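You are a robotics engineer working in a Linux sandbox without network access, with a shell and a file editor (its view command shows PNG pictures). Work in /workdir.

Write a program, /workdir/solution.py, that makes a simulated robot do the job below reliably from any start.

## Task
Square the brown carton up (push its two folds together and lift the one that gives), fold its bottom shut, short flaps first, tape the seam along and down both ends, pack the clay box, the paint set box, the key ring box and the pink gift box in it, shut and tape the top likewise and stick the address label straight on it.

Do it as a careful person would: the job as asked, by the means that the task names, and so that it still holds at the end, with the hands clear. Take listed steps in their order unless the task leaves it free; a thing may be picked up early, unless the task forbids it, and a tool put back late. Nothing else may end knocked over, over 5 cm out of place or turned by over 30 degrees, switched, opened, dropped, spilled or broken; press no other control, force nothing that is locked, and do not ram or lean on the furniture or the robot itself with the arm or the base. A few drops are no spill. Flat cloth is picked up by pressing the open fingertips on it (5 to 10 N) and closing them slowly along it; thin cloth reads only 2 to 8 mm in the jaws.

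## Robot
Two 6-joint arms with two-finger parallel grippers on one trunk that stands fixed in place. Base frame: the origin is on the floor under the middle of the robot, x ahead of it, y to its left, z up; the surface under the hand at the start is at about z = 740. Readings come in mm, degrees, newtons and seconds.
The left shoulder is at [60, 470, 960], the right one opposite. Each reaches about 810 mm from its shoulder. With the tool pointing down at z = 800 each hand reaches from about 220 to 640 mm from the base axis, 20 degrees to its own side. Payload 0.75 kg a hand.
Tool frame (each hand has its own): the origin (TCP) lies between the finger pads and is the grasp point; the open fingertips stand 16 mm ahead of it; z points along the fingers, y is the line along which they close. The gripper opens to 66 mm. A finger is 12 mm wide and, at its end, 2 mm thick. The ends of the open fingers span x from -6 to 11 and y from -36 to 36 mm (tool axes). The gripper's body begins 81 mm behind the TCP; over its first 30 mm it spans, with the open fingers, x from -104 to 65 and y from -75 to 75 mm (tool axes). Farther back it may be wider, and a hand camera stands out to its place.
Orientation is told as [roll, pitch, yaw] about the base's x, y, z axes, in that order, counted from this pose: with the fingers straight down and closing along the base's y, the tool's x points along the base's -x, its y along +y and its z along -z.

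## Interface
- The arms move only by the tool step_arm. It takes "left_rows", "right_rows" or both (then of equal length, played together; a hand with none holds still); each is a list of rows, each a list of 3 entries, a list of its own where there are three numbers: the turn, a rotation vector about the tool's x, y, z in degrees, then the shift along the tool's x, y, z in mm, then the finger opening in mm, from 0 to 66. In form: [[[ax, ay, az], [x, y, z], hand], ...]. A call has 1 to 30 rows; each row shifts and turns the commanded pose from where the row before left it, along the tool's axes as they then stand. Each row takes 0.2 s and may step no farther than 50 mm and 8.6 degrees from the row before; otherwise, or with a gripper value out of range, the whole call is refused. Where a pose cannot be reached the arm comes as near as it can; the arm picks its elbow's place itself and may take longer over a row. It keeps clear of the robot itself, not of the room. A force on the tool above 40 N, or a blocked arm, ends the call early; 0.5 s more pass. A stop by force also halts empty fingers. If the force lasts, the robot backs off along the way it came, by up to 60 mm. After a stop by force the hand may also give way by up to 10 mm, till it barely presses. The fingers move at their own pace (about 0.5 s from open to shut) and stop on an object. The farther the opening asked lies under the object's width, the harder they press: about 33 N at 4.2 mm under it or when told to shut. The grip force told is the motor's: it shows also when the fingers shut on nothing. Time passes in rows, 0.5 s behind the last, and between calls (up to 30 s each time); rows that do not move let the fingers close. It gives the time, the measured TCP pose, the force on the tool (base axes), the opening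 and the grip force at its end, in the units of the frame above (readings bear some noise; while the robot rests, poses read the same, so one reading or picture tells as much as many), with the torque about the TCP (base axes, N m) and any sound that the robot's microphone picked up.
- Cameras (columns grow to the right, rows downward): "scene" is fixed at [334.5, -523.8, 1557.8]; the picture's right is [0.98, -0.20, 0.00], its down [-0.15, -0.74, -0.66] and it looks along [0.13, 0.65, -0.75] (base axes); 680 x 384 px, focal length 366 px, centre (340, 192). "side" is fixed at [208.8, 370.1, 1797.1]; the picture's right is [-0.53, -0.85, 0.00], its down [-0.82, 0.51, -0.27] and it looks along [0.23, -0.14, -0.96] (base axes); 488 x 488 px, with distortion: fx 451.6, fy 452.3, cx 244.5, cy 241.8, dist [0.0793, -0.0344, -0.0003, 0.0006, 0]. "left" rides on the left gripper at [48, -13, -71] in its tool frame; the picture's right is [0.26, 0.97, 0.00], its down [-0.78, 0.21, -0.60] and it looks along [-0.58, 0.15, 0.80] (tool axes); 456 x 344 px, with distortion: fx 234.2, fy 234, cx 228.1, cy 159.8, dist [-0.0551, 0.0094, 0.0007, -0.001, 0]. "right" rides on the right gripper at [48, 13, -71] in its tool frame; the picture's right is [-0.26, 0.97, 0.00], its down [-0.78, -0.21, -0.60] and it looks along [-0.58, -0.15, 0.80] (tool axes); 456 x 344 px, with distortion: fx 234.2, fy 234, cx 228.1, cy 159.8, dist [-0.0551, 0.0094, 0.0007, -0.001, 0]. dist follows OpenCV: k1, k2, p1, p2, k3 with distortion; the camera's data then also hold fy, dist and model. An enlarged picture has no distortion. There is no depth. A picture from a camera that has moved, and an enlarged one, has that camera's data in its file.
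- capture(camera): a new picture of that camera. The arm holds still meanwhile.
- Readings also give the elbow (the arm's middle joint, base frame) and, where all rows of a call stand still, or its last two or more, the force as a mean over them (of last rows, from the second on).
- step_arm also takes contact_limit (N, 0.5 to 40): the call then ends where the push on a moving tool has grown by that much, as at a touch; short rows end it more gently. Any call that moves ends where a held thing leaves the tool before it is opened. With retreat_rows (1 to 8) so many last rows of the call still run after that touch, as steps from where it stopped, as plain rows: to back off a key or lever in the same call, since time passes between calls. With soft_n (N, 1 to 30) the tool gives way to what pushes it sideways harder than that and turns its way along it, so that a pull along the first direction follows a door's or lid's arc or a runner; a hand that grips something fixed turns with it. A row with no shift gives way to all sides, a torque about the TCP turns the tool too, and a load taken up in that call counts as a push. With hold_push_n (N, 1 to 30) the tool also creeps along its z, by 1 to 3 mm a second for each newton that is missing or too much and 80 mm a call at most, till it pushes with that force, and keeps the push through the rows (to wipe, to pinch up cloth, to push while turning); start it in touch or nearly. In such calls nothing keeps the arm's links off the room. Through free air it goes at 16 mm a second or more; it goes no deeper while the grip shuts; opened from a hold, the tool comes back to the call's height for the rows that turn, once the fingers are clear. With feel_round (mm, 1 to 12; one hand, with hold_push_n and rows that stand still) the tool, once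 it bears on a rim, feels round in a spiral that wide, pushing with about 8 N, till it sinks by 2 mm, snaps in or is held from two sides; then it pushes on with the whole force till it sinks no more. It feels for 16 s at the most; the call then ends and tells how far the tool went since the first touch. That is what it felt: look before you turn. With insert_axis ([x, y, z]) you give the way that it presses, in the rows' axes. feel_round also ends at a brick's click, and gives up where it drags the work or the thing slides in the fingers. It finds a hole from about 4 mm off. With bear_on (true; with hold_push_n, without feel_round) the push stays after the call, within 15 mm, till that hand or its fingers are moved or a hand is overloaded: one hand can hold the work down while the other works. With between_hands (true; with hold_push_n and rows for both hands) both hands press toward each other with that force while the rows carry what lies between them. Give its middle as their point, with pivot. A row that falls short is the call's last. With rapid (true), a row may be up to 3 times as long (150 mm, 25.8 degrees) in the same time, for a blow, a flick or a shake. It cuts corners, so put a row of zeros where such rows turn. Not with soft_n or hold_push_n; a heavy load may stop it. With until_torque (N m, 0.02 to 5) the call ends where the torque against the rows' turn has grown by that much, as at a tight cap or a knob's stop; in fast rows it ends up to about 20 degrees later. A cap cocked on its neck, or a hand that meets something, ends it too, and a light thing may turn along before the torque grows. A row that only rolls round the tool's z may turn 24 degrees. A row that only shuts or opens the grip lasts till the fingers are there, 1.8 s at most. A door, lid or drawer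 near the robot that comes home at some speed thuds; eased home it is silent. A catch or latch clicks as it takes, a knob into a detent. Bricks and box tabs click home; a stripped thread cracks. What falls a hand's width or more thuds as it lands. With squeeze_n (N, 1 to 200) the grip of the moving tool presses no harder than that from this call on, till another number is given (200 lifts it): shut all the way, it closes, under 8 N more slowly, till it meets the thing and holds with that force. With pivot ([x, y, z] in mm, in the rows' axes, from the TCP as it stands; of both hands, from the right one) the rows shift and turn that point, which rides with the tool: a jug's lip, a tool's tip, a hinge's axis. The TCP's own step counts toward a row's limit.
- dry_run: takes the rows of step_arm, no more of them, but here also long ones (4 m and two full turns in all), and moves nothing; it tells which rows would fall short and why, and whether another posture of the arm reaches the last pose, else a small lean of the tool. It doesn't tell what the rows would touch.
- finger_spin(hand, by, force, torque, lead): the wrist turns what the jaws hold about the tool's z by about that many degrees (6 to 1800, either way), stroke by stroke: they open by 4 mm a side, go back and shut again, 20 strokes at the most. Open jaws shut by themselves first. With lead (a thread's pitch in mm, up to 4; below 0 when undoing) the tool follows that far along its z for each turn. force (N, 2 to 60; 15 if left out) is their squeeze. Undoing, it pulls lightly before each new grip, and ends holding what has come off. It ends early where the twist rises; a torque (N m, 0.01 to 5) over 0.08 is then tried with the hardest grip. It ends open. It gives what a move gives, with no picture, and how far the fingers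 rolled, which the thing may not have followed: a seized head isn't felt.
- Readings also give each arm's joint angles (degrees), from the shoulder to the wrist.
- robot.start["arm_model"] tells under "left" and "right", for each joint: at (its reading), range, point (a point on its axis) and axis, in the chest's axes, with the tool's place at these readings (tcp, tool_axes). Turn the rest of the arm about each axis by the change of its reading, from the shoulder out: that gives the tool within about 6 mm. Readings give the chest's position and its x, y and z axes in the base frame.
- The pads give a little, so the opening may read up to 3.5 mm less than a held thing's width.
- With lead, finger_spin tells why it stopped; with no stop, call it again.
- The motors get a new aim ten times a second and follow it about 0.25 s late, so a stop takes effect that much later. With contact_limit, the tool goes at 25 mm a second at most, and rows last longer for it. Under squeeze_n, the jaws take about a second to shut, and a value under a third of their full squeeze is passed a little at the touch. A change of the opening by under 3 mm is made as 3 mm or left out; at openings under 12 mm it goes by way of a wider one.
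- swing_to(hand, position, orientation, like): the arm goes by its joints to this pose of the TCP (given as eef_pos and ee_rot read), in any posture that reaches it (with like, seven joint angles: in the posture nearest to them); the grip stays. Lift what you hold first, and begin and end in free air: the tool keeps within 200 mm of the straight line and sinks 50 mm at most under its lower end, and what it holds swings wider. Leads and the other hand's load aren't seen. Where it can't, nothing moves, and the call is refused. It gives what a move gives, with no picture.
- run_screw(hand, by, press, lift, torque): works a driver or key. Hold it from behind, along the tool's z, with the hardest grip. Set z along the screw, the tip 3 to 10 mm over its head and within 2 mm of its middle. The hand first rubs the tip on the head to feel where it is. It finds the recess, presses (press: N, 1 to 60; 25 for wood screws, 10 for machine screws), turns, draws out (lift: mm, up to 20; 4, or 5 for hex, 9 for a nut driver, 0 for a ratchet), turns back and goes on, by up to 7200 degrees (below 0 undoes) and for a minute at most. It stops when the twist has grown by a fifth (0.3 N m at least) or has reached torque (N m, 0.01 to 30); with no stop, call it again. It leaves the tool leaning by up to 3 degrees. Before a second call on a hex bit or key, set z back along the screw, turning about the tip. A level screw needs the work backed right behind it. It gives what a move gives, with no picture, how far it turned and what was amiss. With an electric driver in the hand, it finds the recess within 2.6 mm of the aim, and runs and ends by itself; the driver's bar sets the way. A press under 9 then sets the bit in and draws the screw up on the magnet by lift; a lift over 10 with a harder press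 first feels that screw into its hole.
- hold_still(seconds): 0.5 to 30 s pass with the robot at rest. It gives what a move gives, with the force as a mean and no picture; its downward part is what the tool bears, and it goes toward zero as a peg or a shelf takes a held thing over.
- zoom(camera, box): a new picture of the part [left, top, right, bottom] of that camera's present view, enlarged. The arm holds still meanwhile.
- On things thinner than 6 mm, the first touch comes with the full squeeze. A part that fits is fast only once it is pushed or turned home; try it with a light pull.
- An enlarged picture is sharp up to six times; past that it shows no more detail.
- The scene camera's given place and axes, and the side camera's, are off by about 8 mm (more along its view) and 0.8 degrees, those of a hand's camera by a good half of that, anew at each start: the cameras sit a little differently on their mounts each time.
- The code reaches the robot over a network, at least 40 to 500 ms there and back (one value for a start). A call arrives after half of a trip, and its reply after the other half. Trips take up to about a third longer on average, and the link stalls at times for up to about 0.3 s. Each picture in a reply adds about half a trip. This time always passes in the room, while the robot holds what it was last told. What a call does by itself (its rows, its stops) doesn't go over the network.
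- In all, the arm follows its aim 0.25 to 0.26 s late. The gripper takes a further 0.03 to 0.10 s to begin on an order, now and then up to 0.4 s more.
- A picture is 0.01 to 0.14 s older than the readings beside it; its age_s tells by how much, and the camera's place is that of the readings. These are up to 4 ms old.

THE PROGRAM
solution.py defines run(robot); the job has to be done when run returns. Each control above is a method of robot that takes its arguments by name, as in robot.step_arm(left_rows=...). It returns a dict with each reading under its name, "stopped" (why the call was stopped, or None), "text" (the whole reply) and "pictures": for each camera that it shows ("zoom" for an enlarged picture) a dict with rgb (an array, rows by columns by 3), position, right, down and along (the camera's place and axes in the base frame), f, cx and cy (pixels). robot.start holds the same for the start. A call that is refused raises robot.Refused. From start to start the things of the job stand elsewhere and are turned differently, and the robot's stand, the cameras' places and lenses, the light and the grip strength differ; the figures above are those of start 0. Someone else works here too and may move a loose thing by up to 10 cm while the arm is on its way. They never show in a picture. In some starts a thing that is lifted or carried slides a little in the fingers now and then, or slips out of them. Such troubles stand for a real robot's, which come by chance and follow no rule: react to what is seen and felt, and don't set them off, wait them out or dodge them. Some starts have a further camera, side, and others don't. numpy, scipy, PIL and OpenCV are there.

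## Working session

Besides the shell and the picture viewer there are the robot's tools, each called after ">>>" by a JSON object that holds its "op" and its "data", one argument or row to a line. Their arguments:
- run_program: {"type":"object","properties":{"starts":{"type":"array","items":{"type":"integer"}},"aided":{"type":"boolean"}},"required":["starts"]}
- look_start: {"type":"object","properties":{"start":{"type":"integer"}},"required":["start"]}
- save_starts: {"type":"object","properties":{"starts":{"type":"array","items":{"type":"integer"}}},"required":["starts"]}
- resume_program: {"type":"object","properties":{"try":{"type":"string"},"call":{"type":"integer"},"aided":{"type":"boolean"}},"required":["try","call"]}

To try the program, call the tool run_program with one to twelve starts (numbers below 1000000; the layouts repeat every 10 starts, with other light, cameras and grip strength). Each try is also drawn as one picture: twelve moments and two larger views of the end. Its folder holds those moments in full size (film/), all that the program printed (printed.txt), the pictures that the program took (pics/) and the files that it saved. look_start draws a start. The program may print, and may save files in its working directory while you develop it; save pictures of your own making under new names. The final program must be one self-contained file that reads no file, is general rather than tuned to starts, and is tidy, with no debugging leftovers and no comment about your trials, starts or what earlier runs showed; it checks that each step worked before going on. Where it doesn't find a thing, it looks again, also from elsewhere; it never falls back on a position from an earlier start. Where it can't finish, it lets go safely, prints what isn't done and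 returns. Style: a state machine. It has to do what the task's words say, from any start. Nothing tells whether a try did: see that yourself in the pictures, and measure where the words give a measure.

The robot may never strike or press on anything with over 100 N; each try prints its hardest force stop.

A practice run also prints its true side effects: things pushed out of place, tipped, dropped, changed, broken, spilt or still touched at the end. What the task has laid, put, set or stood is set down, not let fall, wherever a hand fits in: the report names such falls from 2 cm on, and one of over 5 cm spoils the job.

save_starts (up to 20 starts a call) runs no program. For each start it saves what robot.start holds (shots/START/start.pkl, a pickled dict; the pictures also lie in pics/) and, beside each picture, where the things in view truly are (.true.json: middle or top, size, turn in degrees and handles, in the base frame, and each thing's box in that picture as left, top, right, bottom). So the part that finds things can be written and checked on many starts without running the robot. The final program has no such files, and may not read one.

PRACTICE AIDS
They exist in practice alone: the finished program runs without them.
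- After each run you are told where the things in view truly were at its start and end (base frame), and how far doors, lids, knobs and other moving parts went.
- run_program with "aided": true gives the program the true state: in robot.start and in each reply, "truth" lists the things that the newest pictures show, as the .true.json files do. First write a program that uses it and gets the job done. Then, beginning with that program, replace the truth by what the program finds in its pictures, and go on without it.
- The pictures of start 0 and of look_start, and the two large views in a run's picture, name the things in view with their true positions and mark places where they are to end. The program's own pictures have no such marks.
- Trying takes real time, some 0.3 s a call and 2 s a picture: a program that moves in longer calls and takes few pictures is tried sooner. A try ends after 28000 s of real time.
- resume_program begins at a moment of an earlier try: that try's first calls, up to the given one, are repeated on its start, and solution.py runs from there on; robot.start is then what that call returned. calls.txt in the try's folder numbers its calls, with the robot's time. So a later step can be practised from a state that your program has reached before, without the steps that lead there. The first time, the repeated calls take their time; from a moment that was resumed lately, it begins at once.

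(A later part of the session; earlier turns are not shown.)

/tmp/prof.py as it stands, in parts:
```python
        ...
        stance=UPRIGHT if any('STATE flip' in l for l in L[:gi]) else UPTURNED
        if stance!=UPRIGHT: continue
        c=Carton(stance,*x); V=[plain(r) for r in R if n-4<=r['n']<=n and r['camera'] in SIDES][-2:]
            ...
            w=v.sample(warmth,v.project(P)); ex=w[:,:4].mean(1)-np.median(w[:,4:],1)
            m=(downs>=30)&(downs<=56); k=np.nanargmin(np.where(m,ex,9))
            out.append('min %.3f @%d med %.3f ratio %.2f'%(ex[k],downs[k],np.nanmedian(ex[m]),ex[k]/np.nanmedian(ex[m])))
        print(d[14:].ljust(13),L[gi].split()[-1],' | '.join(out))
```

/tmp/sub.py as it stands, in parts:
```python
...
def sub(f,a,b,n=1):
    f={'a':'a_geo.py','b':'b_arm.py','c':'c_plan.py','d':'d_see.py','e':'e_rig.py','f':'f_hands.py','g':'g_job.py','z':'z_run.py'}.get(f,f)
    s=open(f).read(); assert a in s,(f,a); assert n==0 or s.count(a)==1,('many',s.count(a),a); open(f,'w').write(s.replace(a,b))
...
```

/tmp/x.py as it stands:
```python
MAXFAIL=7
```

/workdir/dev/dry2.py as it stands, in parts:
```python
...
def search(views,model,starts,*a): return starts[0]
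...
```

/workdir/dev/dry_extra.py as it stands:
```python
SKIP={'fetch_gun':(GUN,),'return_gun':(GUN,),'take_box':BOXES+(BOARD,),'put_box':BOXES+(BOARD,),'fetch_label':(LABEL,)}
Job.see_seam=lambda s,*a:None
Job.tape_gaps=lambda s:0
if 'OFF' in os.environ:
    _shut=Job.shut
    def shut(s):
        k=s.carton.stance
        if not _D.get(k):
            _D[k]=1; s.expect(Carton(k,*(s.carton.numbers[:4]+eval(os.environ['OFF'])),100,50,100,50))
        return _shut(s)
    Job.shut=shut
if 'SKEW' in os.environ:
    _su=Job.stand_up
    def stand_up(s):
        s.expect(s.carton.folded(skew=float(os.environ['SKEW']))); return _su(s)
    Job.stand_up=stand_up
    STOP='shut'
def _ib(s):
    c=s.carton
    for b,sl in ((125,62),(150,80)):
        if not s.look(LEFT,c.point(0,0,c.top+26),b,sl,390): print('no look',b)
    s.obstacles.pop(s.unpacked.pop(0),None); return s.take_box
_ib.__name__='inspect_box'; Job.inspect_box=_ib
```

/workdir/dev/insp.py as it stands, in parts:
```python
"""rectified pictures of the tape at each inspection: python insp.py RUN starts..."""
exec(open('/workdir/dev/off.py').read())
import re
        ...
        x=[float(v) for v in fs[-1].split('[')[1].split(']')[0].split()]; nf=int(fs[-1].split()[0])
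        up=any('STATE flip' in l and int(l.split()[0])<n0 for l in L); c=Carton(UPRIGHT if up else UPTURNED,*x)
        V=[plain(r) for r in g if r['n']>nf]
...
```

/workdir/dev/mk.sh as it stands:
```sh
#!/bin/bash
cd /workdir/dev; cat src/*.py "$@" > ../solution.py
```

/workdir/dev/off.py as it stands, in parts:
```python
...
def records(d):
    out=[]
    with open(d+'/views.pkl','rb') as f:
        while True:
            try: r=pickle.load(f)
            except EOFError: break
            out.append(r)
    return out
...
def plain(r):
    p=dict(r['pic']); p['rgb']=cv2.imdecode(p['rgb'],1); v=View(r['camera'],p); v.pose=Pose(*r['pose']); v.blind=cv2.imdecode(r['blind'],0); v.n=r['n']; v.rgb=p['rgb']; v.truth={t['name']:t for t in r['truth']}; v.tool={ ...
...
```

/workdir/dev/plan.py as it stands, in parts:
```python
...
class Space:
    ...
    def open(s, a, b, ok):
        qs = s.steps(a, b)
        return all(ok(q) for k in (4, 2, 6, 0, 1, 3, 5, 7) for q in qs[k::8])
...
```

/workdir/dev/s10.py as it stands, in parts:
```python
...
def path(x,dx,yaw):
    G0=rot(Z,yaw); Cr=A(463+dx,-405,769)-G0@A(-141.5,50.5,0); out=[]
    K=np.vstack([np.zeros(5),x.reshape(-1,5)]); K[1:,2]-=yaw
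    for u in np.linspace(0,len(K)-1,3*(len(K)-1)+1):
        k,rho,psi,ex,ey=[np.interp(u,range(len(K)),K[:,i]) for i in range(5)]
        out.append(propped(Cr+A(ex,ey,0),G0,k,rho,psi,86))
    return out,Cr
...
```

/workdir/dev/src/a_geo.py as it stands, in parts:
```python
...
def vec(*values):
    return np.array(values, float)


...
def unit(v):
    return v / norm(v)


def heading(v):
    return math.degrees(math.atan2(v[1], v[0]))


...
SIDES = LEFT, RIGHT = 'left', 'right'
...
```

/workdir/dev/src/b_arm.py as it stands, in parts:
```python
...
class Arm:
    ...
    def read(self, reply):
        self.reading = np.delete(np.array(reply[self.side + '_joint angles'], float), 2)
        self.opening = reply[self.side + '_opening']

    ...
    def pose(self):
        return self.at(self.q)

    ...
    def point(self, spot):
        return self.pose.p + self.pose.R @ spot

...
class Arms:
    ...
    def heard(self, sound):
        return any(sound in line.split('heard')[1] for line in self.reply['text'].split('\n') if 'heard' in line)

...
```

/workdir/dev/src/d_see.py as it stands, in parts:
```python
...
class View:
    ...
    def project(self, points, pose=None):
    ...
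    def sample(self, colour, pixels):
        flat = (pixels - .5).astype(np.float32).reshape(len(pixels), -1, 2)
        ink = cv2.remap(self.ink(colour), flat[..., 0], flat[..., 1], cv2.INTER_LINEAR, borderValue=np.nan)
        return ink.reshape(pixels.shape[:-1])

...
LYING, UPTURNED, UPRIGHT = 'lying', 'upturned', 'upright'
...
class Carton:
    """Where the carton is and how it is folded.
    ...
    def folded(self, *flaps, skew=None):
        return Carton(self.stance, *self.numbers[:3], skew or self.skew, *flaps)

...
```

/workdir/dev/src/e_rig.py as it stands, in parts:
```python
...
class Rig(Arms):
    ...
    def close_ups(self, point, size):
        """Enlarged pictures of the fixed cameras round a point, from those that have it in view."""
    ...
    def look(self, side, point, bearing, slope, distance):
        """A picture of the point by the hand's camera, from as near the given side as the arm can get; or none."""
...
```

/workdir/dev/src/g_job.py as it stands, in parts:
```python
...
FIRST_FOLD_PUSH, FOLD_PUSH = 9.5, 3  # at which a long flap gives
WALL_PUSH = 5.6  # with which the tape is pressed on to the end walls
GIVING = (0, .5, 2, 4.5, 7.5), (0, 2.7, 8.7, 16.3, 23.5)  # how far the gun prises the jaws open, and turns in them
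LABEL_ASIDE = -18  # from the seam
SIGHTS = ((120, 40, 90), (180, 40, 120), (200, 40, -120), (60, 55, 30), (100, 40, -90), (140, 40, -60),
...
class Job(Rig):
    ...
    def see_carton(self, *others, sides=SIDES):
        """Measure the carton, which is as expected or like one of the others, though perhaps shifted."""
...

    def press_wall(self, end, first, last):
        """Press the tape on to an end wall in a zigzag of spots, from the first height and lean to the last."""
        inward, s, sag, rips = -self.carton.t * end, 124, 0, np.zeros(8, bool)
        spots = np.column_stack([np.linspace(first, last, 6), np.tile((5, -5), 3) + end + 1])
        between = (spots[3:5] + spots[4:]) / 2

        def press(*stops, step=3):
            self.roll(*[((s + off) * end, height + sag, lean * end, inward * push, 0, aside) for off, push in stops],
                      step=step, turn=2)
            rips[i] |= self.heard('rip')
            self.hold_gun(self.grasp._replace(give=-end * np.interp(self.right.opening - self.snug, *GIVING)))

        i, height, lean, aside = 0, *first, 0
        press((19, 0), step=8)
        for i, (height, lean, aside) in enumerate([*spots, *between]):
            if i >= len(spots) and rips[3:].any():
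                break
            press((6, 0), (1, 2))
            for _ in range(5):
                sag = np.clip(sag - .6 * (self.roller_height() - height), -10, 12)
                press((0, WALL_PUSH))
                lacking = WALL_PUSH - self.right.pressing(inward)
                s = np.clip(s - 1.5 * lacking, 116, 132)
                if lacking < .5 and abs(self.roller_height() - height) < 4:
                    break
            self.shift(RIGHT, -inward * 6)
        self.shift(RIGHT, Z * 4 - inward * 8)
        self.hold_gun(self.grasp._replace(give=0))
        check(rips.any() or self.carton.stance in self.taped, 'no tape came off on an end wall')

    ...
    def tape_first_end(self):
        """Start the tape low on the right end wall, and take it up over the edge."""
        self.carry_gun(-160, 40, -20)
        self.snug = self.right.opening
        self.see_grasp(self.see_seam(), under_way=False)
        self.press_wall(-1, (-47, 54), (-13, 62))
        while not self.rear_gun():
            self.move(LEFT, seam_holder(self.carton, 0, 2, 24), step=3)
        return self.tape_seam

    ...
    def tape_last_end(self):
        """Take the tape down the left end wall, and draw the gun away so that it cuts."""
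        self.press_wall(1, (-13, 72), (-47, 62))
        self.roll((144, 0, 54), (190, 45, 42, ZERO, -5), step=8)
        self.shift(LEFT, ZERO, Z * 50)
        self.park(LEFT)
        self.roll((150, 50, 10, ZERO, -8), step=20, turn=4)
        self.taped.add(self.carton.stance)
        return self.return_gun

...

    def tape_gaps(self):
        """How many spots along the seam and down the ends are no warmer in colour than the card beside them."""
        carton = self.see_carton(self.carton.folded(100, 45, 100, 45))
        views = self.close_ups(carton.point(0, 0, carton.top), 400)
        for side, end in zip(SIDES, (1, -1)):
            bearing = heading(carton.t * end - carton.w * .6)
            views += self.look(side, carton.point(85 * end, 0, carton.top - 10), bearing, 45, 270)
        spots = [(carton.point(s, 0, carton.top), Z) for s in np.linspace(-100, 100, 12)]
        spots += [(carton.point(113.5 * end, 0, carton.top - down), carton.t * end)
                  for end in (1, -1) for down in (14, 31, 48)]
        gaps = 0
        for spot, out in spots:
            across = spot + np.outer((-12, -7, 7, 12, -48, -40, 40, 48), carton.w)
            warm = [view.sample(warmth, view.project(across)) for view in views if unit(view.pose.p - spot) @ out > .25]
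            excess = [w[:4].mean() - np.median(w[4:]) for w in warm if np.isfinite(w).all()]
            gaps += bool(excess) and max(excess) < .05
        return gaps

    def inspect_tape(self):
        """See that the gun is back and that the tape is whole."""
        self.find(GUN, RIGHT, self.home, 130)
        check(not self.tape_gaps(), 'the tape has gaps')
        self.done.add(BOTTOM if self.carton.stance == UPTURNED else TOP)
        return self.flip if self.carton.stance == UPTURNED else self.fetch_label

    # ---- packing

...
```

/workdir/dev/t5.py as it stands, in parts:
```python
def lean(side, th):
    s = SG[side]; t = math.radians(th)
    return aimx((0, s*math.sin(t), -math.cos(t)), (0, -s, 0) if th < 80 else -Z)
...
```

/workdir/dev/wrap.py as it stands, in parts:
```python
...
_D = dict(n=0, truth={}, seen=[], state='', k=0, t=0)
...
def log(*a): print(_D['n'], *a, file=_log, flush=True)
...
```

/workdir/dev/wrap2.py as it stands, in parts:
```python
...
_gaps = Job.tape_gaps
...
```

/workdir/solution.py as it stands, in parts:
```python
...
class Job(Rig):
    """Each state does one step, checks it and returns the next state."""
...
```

```bash
cd /workdir/runs; python3 /tmp/dabs.py Bf,Bl,Tf,Tl '10[5-9]_*' '11[0-9]_*' '120_*' | awk '{k=$1" "$2; n[k]++; l[k]=l[k]"\n"$0} END{for(k in n) if(n[k]>1) print l[k]}' | cut -c1-150; grep -c " gaps [1-9]" 1[012]*/log.txt | grep -v ":0"
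```

```text
111/64 Bl -15,6! -21,-4! -26,7 -31,-4 -38,5 -49,-4 41,-1X
111/64 Bl -14,6 -19,-5! -24,7 -34,-3 -38,6! -48,-5 40,-1X

105/35 Tf 4,21 12,10 12,17 15,7 19,13 20,5
105/35 Tf 6,20 8,10 8,16 11,7 12,13 16,4

105/42 Bl -15,3! -21,-5! -23,4 -33,-4 -38,3 -48,-5
105/42 Bl -15,3! -21,-6! -24,3 -38,-4! -40,2 -44,-5 40,-2X

116/87 Bl -13,8!X -21,-2! -25,8 -35,-2!! -39,8! -51,-2 42,1X
116/87 Bl -13,9! -21,-2! -24,8 -31,-1 -38,8 -50,-2! 41,0X

105/36 Bl -14,3! -20,-5 -27,3! -35,-6 -36,4 -48,-6 42,-1X
105/36 Bl -13,3! -20,-4! -24,4 -37,-5! -39,4 -47,-4 43,-1X

116/88 Bl -13,6!X -15,-3 -22,7! -35,-4 -39,8! -48,-3 42,0X
116/88 Bl -11,6! -20,-2! -27,5 -31,-4 -37,8! -47,-2 42,-1X

114/73 Bf -47,6 -42,-5 -33,5 -27,-5 -18,5 -14,-5 -24,2 -18,0
114/73 Bf -47,5 -41,-5 -33,5 -27,-5 -19,5 -13,-4 -25,-1 -16,0
114/73 Bf -46,6 -40,-5 -30,7 -29,-5 -19,5 -14,-6 -24,1 -17,0

114/78 Bf -45,6 -42,-5 -32,5 -28,-5 -17,6 -15,-5 -22,0 -16,-1
114/78 Bf -45,5 -41,-6 -31,5 -29,-6 -16,5 -14,-5 -23,-1 -16,0
114/78 Bf -46,5 -40,-5 -31,6 -28,-5 -19,6 -15,-5 -22,1 -16,-1
114/78 Bf -46,6 -43,-6 -33,5 -27,-5 -19,6 -14,-4 -23,0 -15,0

105/37 Bl -17,4!X -13,-6!! -23,3 -35,-6 -38,3! -48,-5 42,-2X
105/37 Bl -13,5!X! -15,-7! -24,2 -32,-6 -38,4! -49,-5 39,-3X
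105/37 Bl -13,3!X -13,-8!! -23,2 -37,-6! -39,4 -49,-5 42,-2X
105/37 Bl -10,4!X -11,-6!! -26,5 -36,-4! -39,3 -46,-5 40,-1X

111/64 Bf -48,5! -41,-5! -30,6 -30,-5 -17,5! -16,-6
111/64 Bf -48,4! -41,-6! -30,5! -29,-5 -17,5! -15,-4

105/42 Bf -48,4! -40,-3 -31,4 -27,-5 -17,4! -14,-4
105/42 Bf -47,3! -39,-3! -31,5 -27,-4 -15,4! -16,-5

116/87 Bf -47,4! -39,-5! -33,5 -26,-5 -17,5! -14,-5
116/87 Bf -46,6! -39,-6 -30,5! -27,-7 -17,7! -16,-5

105/36 Bf -49,2! -41,-5! -31,3 -29,-5 -17,4! -15,-4
105/36 Bf -48,4! -41,-4! -31,4 -29,-5 -15,4! -15,-5

116/88 Bf -45,5! -40,-6! -32,5 -28,-5 -14,5! -16,-5
116/88 Bf -46,5! -37,-6! -29,6 -27,-6 -16,6! -15,-5

111/66 Bf -47,4! -41,-5 -31,4! -28,-6 -17,4! -14,-5
111/66 Bf -49,4! -40,-5! -32,5 -28,-6 -16,5! -15,-6

114/77 Bf -46,5 -38,-6 -33,5 -27,-5 -17,7 -16,-5 -22,1 -17,0
114/77 Bf -47,5 -41,-5 -31,6 -27,-5 -20,5 -11,-6 -22,1 -17,0
114/77 Bf -47,5 -42,-5 -32,5 -28,-6 -17,5 -14,-6 -21,0 -18,0
114/77 Bf -45,3 -40,-6 -31,7 -29,-5 -17,7 -16,-5 -23,0 -17,-1

105/37 Bf -49,4! -34,-6 -20,3!! -28,-5 -19,3! -13,-5
105/37 Bf -47,4! -32,-4! -33,3 -29,-4 -19,4! -13,-4
105/37 Bf -45,4! -33,-4! -36,4 -30,-5 -17,4! -15,-5
105/37 Bf -46,5! -33,-5! -32,4 -30,-4 -17,4! -14,-5
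105_start35/log.txt:1
105_start36/log.txt:1
105_start37/log.txt:4
105_start40/log.txt:1
105_start42/log.txt:1
107_start36/log.txt:1
111_start64/log.txt:1
111_start66/log.txt:1
114_start70/log.txt:1
114_start73/log.txt:2
114_start75/log.txt:1
114_start77/log.txt:4
114_start78/log.txt:3
116_start87/log.txt:1
116_start88/log.txt:1
```

```bash
cd /workdir/dev; grep -n "def look" -A22 src/e_rig.py; grep -n "def heard" -A4 src/*.py; grep -n "def warmth" -A5 src/d_see.py; grep -n "def sample" -A12 src/d_see.py
sed -e 's/if stance!=UPRIGHT: continue/pass/' -e 's/downs>=30)&(downs<=56/downs>=14)\&(downs<=48/' -e "s/print(d\[14:\].ljust(13),/print(d[14:].ljust(13),'T' if stance==UPRIGHT else 'B',/" -e "s/'min %.3f @%d med %.3f ratio %.2f'%(ex\[k\],downs\[k\],np.nanmedian(ex\[m\]),/'@%d med %.2f r %.2f'%(downs[k],np.nanmedian(ex[m]),/" /tmp/prof.py > /tmp/prof2.py; ./mk.sh wrap.py wrap2.py /tmp/x.py; timeout 500 python3 /tmp/prof2.py | awk '{r1=$8; r2=$14; if (r1<0.88||r2<0.88||$3>0) print; else n++} END{print n" fine"}'; ./mk.sh
```

```text
113:    def look(self, side, point, bearing, slope, distance):
114-        """A picture of the point by the hand's camera, from as near the given side as the arm can get; or none."""
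115-        arm, space = self.arm[side], self.space(side, 66)
116-        for turned in (0, 20, -20, 45, -45):
117-            poses = [self.viewpoint(side, point, bearing + turned, slope, spin, distance)
118-                     for spin in range(-180, 180, 15)]
119-            postures = [q for pose in poses for q in arm.postures(pose, 1, 10)
120-                        if q[2] > 45 and (space.room(q) > (25, 0)).all()]
121-            if postures:
122-                self.bend_wrist(side, 1)
123-                self.go_posture(side, nearest(postures, arm.postures(PARKED[side], 1)[0]), 66)
124-                return [self.picture(side)]
125-        return []
126-
127-    def park(self, *sides):
128-        for side in sides:
129-            self.go(side, PARKED[side])
130-
131-    def fingertips(self, side, views):
132-        """Pixels of the open fingertips' corners. The fingers are what stays dark in all of a hand's pictures."""
133-        bright = cv2.resize(np.max([view.light for view in views], 0), None, fx=4, fy=4, interpolation=cv2.INTER_CUBIC)
134-        pixels = []
135-        for corner in TIP_CORNERS:
src/b_arm.py:153:    def heard(self, sound):
src/b_arm.py-154-        return any(sound in line.split('heard')[1] for line in self.reply['text'].split('\n') if 'heard' in line)
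src/b_arm.py-155-
src/b_arm.py-156-    def play(self, paths, **options):
src/b_arm.py-157-        for side, path in paths.items():
310:def warmth(view):
311-    return np.where(view.light < 22, np.nan, view.red - view.blue)
312-
313-
314-def amber(view):
315-    return ramp(warmth(view), .23, .31)
102:    def sample(self, colour, pixels):
103-        flat = (pixels - .5).astype(np.float32).reshape(len(pixels), -1, 2)
104-        ink = cv2.remap(self.ink(colour), flat[..., 0], flat[..., 1], cv2.INTER_LINEAR, borderValue=np.nan)
105-        return ink.reshape(pixels.shape[:-1])
106-
107-    def edges(self, shape, colour, reach, step):
108-        """For the outline's points: the colour's nearest border within `reach` mm across the outline."""
109-        which, where, out = outline(shape, self.pose.p, step)
110-        points = points_of(shape, which, where)
111-        pixels = self.project(points)
112-        across = self.project(points + out) - pixels
113-        scale = norm(across, axis=1) + 1e-9
114-        across /= scale[:, None]
111_start64   B 1 @48 med 0.20 r 0.02 | @48 med 0.18 r 0.97
111_start66   B 14 @24 med 0.00 r -4.56 | @36 med 0.20 r 0.97
116_start87   B 2 @48 med 0.19 r 0.95 | @35 med 0.19 r 0.94
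116_start88   B 2 @43 med 0.21 r 0.96 | @48 med 0.18 r 0.96
121_start91   T 0 @44 med 0.20 r 0.32 | @37 med 0.16 r 0.94
56 fine
```

```bash
cd /workdir/dev; cat > /tmp/e.py <<'E'
exec(open('/workdir/dev/sub.py').read())
sub('g', '''WALL_PUSH = 5.6  # with which the tape is pressed on to the end walls
''', '''WALL_PUSH = 5.6  # with which the tape is pressed on to the end walls
WALL_SPOTS = vec(0, .2, .4, .6, .8, .9, 1)  # how far down the tape's end it is pressed
''')
between('g', "    def press_wall(self, end, first, last):", "        def press(*stops, step=3):", '''    def press_wall(self, end, upper, lower):
        """Press the tape on to an end wall in a zigzag of spots, between an upper and a lower height and lean."""
        inward, s, sag, rips = -self.carton.t * end, 124, 0, np.zeros(9, bool)
        spots = (upper + np.outer(WALL_SPOTS, vec(*lower) - upper))[::end]
        spots = np.column_stack([spots, np.resize((5, -5), len(spots)) + end + 1])
        between = (spots[4:6] + spots[5:]) / 2

''')
sub('g', "rips[i] |= self.heard('rip')", "rips[i] |= self.heard('rip') and not self.heard('snap')")
sub('g', "i, height, lean, aside = 0, *first, 0", "i, height, lean, aside = 0, *spots[0, :2], 0")
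sub('g', "if i >= len(spots) and rips[3:].any():", "if i >= len(spots) and rips[4:].any():")
sub('g', "self.press_wall(-1, (-47, 54), (-13, 62))", "self.press_wall(-1, (-13, 62), (-50, 54))")
sub('g', "self.press_wall(1, (-13, 72), (-47, 62))", "self.press_wall(1, (-13, 72), (-48, 62))")
between('g', "    def tape_gaps(self):", "    def inspect_tape(self):", '''    def tape_gaps(self):
        """How many spots along the seam and down the ends lack tape, which is warmer in colour than the card."""
        carton, gaps = self.see_carton(self.carton.folded(100, 45, 100, 45)), 0

        def warmer(view, spots):
            across = spots[:, None] + np.outer((-12, -7, 7, 12, -48, -40, 40, 48), carton.w)
            warm = view.sample(warmth, view.project(across))
            warm = warm[np.isfinite(warm).all(1)]
            return warm[:, :4].mean(1) - np.median(warm[:, 4:], 1)

        views = self.close_ups(carton.point(0, 0, carton.top), 400)
        spots = [(carton.point(s, 0, carton.top), Z) for s in np.linspace(-100, 100, 12)]
        for side, end in zip(SIDES, (1, -1)):
            wall = carton.point(113.5 * end, 0, carton.top - np.arange(14., 49)[:, None])
            spots += [(spot, carton.t * end) for spot in wall[::17]]
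            bearing = heading(carton.t * end - carton.w * .6)
            for view in self.look(side, carton.point(85 * end, 0, carton.top - 10), bearing, 45, 270):
                views.append(view)
                excess = warmer(view, wall)
                gaps += len(excess) > 0 and excess.min() < .65 * np.median(excess)
        for spot, out in spots:
            excess = [e for view in views if unit(view.pose.p - spot) @ out > .25 for e in warmer(view, spot[None])]
            gaps += bool(excess) and max(excess) < .05
        return gaps

''')
E
python3 /tmp/e.py; git diff --stat 2>/dev/null | tail -1; grep -n "def point" -A4 src/*.py | head -30; cat sub.py; sed -n 1,40p dry2.py
```

```text
src/b_arm.py:42:    def point(self, spot):
src/b_arm.py-43-        return self.pose.p + self.pose.R @ spot
src/b_arm.py-44-
src/b_arm.py-45-    def adopt(self):
src/b_arm.py-46-        """Take the place where the arm is for its aim; its command is then known only roughly."""
--
src/d_see.py:18:def points_of(shape, which, where):
src/d_see.py-19-    return shape[which, 0] + np.einsum('nk,nkd->nd', where, shape[which, 1:])
src/d_see.py-20-
src/d_see.py-21-
src/d_see.py-22-def struck(shape, eye, points):
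--
src/d_see.py:243:    def point(self, s, w, z):
src/d_see.py-244-        return self.centre + self.t * s + self.w * w + Z * z
src/d_see.py-245-
src/d_see.py-246-    def folded(self, *flaps, skew=None):
src/d_see.py-247-        return Carton(self.stance, *self.numbers[:3], skew or self.skew, *flaps)
--
src/f_hands.py:117:    def point(self, in_gun):
src/f_hands.py-118-        return self.gun.p + in_gun @ self.gun.R.T
src/f_hands.py-119-
src/f_hands.py-120-    def hand(self, roller, R, push=ZERO):
src/f_hands.py-121-        """The hand's pose for the gun's roller at a point, with the gun's axes R."""
import os
os.chdir('/workdir/dev/src')
def sub(f,a,b,n=1):
    f={'a':'a_geo.py','b':'b_arm.py','c':'c_plan.py','d':'d_see.py','e':'e_rig.py','f':'f_hands.py','g':'g_job.py','z':'z_run.py'}.get(f,f)
    s=open(f).read(); assert a in s,(f,a); assert n==0 or s.count(a)==1,('many',s.count(a),a); open(f,'w').write(s.replace(a,b))
def between(f,a,b,new):
    f={'a':'a_geo.py','b':'b_arm.py','c':'c_plan.py','d':'d_see.py','e':'e_rig.py','f':'f_hands.py','g':'g_job.py','z':'z_run.py'}.get(f,f)
    s=open(f).read(); i=s.index(a); j=s.index(b,i+1) if b else len(s); open(f,'w').write(s[:i]+new+s[j:])
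"""kinematic dry run with a perfect fake robot and true places"""
import sys,pickle,os,json,glob,numpy as np
os.environ['DRY']='1'; os.makedirs('/tmp/dry',exist_ok=True); os.chdir('/tmp/dry'); open('log.txt','w')
exec(open('/workdir/solution.py').read())
st=pickle.load(open(f'/workdir/shots/{sys.argv[1]}/start.pkl','rb')); TR={}
for f in glob.glob(f'/workdir/runs/089_start{sys.argv[1]}/views.pkl'):
    with open(f,'rb') as f:
        try:
            while 1: TR.update({t['name']:t for t in pickle.load(f)['truth']})
        except EOFError: pass
class Fake:
    start=st
    class Refused(Exception): pass
M={}; SKIP={}
def _fake(s,name,**kw):
    _D['n']+=1
    for h,a in s.arm.items(): a.reading=a.posture-a.offset; a.opening=a.jaw
    return dict(st,text='',stopped=None)
Arms.call=_fake
_row=Arm.row
def _dry_row(s,pose):
    r=_row(s,pose); q=s.posture; f=sys._getframe(1); names=[]
    line=0
    while f: names.append(f.f_code.co_name); line=f.f_lineno if f.f_code.co_name==_D['state'] else line; job=f.f_locals.get("job"); f=f.f_back if not job else None
    if 'go_posture' not in names:
        m=M.setdefault((_D['state'],s.side),{}); at='@%d %s'%(line,np.round(pose.p).astype(int))
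        def low(k,v,n=''): m[k]=min(m.get(k,(1e9,'')),(round(v),n+at))
        low('q3',q[2]); low('q5',abs(q[4])); low('joint',joint_margin(q))
        for n,b in list(job.obstacles.items())+[('room%d'%i,b) for i,b in enumerate(ROOM[1:])]:
            if n!=CARTON and n not in SKIP.get(_D['state'],()): low('room',clearance(pose,[b]),n)
        c,rad,w=arm_balls(s.side,q,s.jaw,s.held); o=job.arm[OTHER[s.side]]; c2,r2,_=arm_balls(o.side,o.posture,o.jaw,o.held)
        if 'move_both' not in names: low('other',(norm(c[:,None]-c2,axis=-1)-rad[:,None]-r2).min())
        if w[0]<265: low('wrist',w[2])
    return r
Arm.row=_dry_row
def check(c,t): pass
Rig.picture=lambda s,c:None
Rig.close_ups=lambda s,p,z:[]
def true_place(name):
    t=TR[{GUN:'red tape gun',BOARD:'order ware board'}.get(name,name)]; O=vec(*t['centre']); yaw=t['yaw']+(90 if name in(LABEL,BOARD) else 0)
```

```bash
cd /workdir/dev; ./mk.sh wrap.py wrap2.py /tmp/x.py; cat > /tmp/gap2.py <<'E'
exec(open('/workdir/dev/off.py').read())
import re,warnings
warnings.simplefilter('error')
n_ok=0
for d in sorted(glob.glob('/workdir/runs/1[12][016]_start*')):
    if not os.path.exists(d+'/views.pkl'): continue
    R=[r for r in records(d) if r['state']=='inspect_tape']
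    L=open(d+'/log.txt').read().split('\n')
    for gi in [i for i,l in enumerate(L) if ' gaps ' in l and 'FAILED' not in l]:
        n=int(L[gi].split()[0])
        ln=[l for l in L[:gi] if re.match(r'\d+ +fit \d+ \[',l)][-1]
        x=[float(a) for a in re.search(r'\[([^\]]*)\]',ln).group(1).split()]
        stance=UPRIGHT if any('STATE flip' in l for l in L[:gi]) else UPTURNED
        c=Carton(stance,*x); n0=int(ln.split()[0]); Rs=[r for r in R if n0<r['n']<=n]
        V=[plain(r) for r in Rs if r['camera'] in SIDES][-2:]; C=[plain(r) for r in Rs if r['camera'] not in SIDES]
        class J: 
            carton=c
            see_carton=lambda s,*a:c
            close_ups=lambda s,*a:list(C)
            look=lambda s,side,*a:[V[SIDES.index(side)]]
        g=_gaps(J())
        if g or int(L[gi].split()[-1]): print(d[14:],stance,'was',L[gi].split()[-1],'now',g,len(C))
        else: n_ok+=1
print(n_ok); print(np.median(np.zeros((0,4)),1), np.zeros((0,4)).mean(1))
E
timeout 550 python3 /tmp/gap2.py; for s in 0 5; do timeout 200 python3 dry2.py $s 2>&1 | grep -i "tape_first\|tape_last" | cut -c1-330; done
```

```text
  tape_first_end right q5 18 @1706 [ 550 -194 1192];
  tape_last_end right room 9 room0@1735 [193 151 918];
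  tape_first_end right q5 18 @1706 [ 550 -190 1181]; room 9 address label@1709 [ 647 -178  883];
  tape_last_end right room 9 room0@1735 [181 180 918];Exception ignored in: <_io.FileIO name='/workdir/runs/110_start44/log.txt' mode='rb' closefd=True>
Traceback (most recent call last):
  File "/tmp/gap2.py", line 8, in <module>
    L=open(d+'/log.txt').read().split('\n')
ResourceWarning: unclosed file <_io.TextIOWrapper name='/workdir/runs/110_start44/log.txt' mode='r' encoding='UTF-8'>
Traceback (most recent call last):
  File "/tmp/gap2.py", line 21, in <module>
    g=_gaps(J())
      ^^^^^
NameError: name '_gaps' is not defined
```

```bash
cd /workdir/dev; sed -i -e "s/g=_gaps(J())/g=Job.tape_gaps(J())/" -e "s/warnings.simplefilter('error')/warnings.simplefilter('error',RuntimeWarning)/" /tmp/gap2.py; timeout 550 python3 /tmp/gap2.py
```

```text
111_start64 upturned was 1 now 2 2
111_start66 upturned was 14 now 15 2
116_start87 upturned was 2 now 2 2
116_start88 upturned was 2 now 2 2
121_start91 upright was 0 now 1 2
56
[] []
```

```bash
cd /workdir/dev
cat > /tmp/x_retape.py <<'E'
MAXFAIL=7
STOP='fetch_label'
_g2=Job.tape_gaps
def _forced(s):
    g=_g2(s)
    if s.carton.stance==UPRIGHT and not _D.get('forced'):
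        _D['forced']=1; return 1
    return g
Job.tape_gaps=_forced
E
./mk.sh wrap.py wrap2.py /tmp/x_retape.py; python3 -m py_compile ../solution.py
```

```text
(no output)
```

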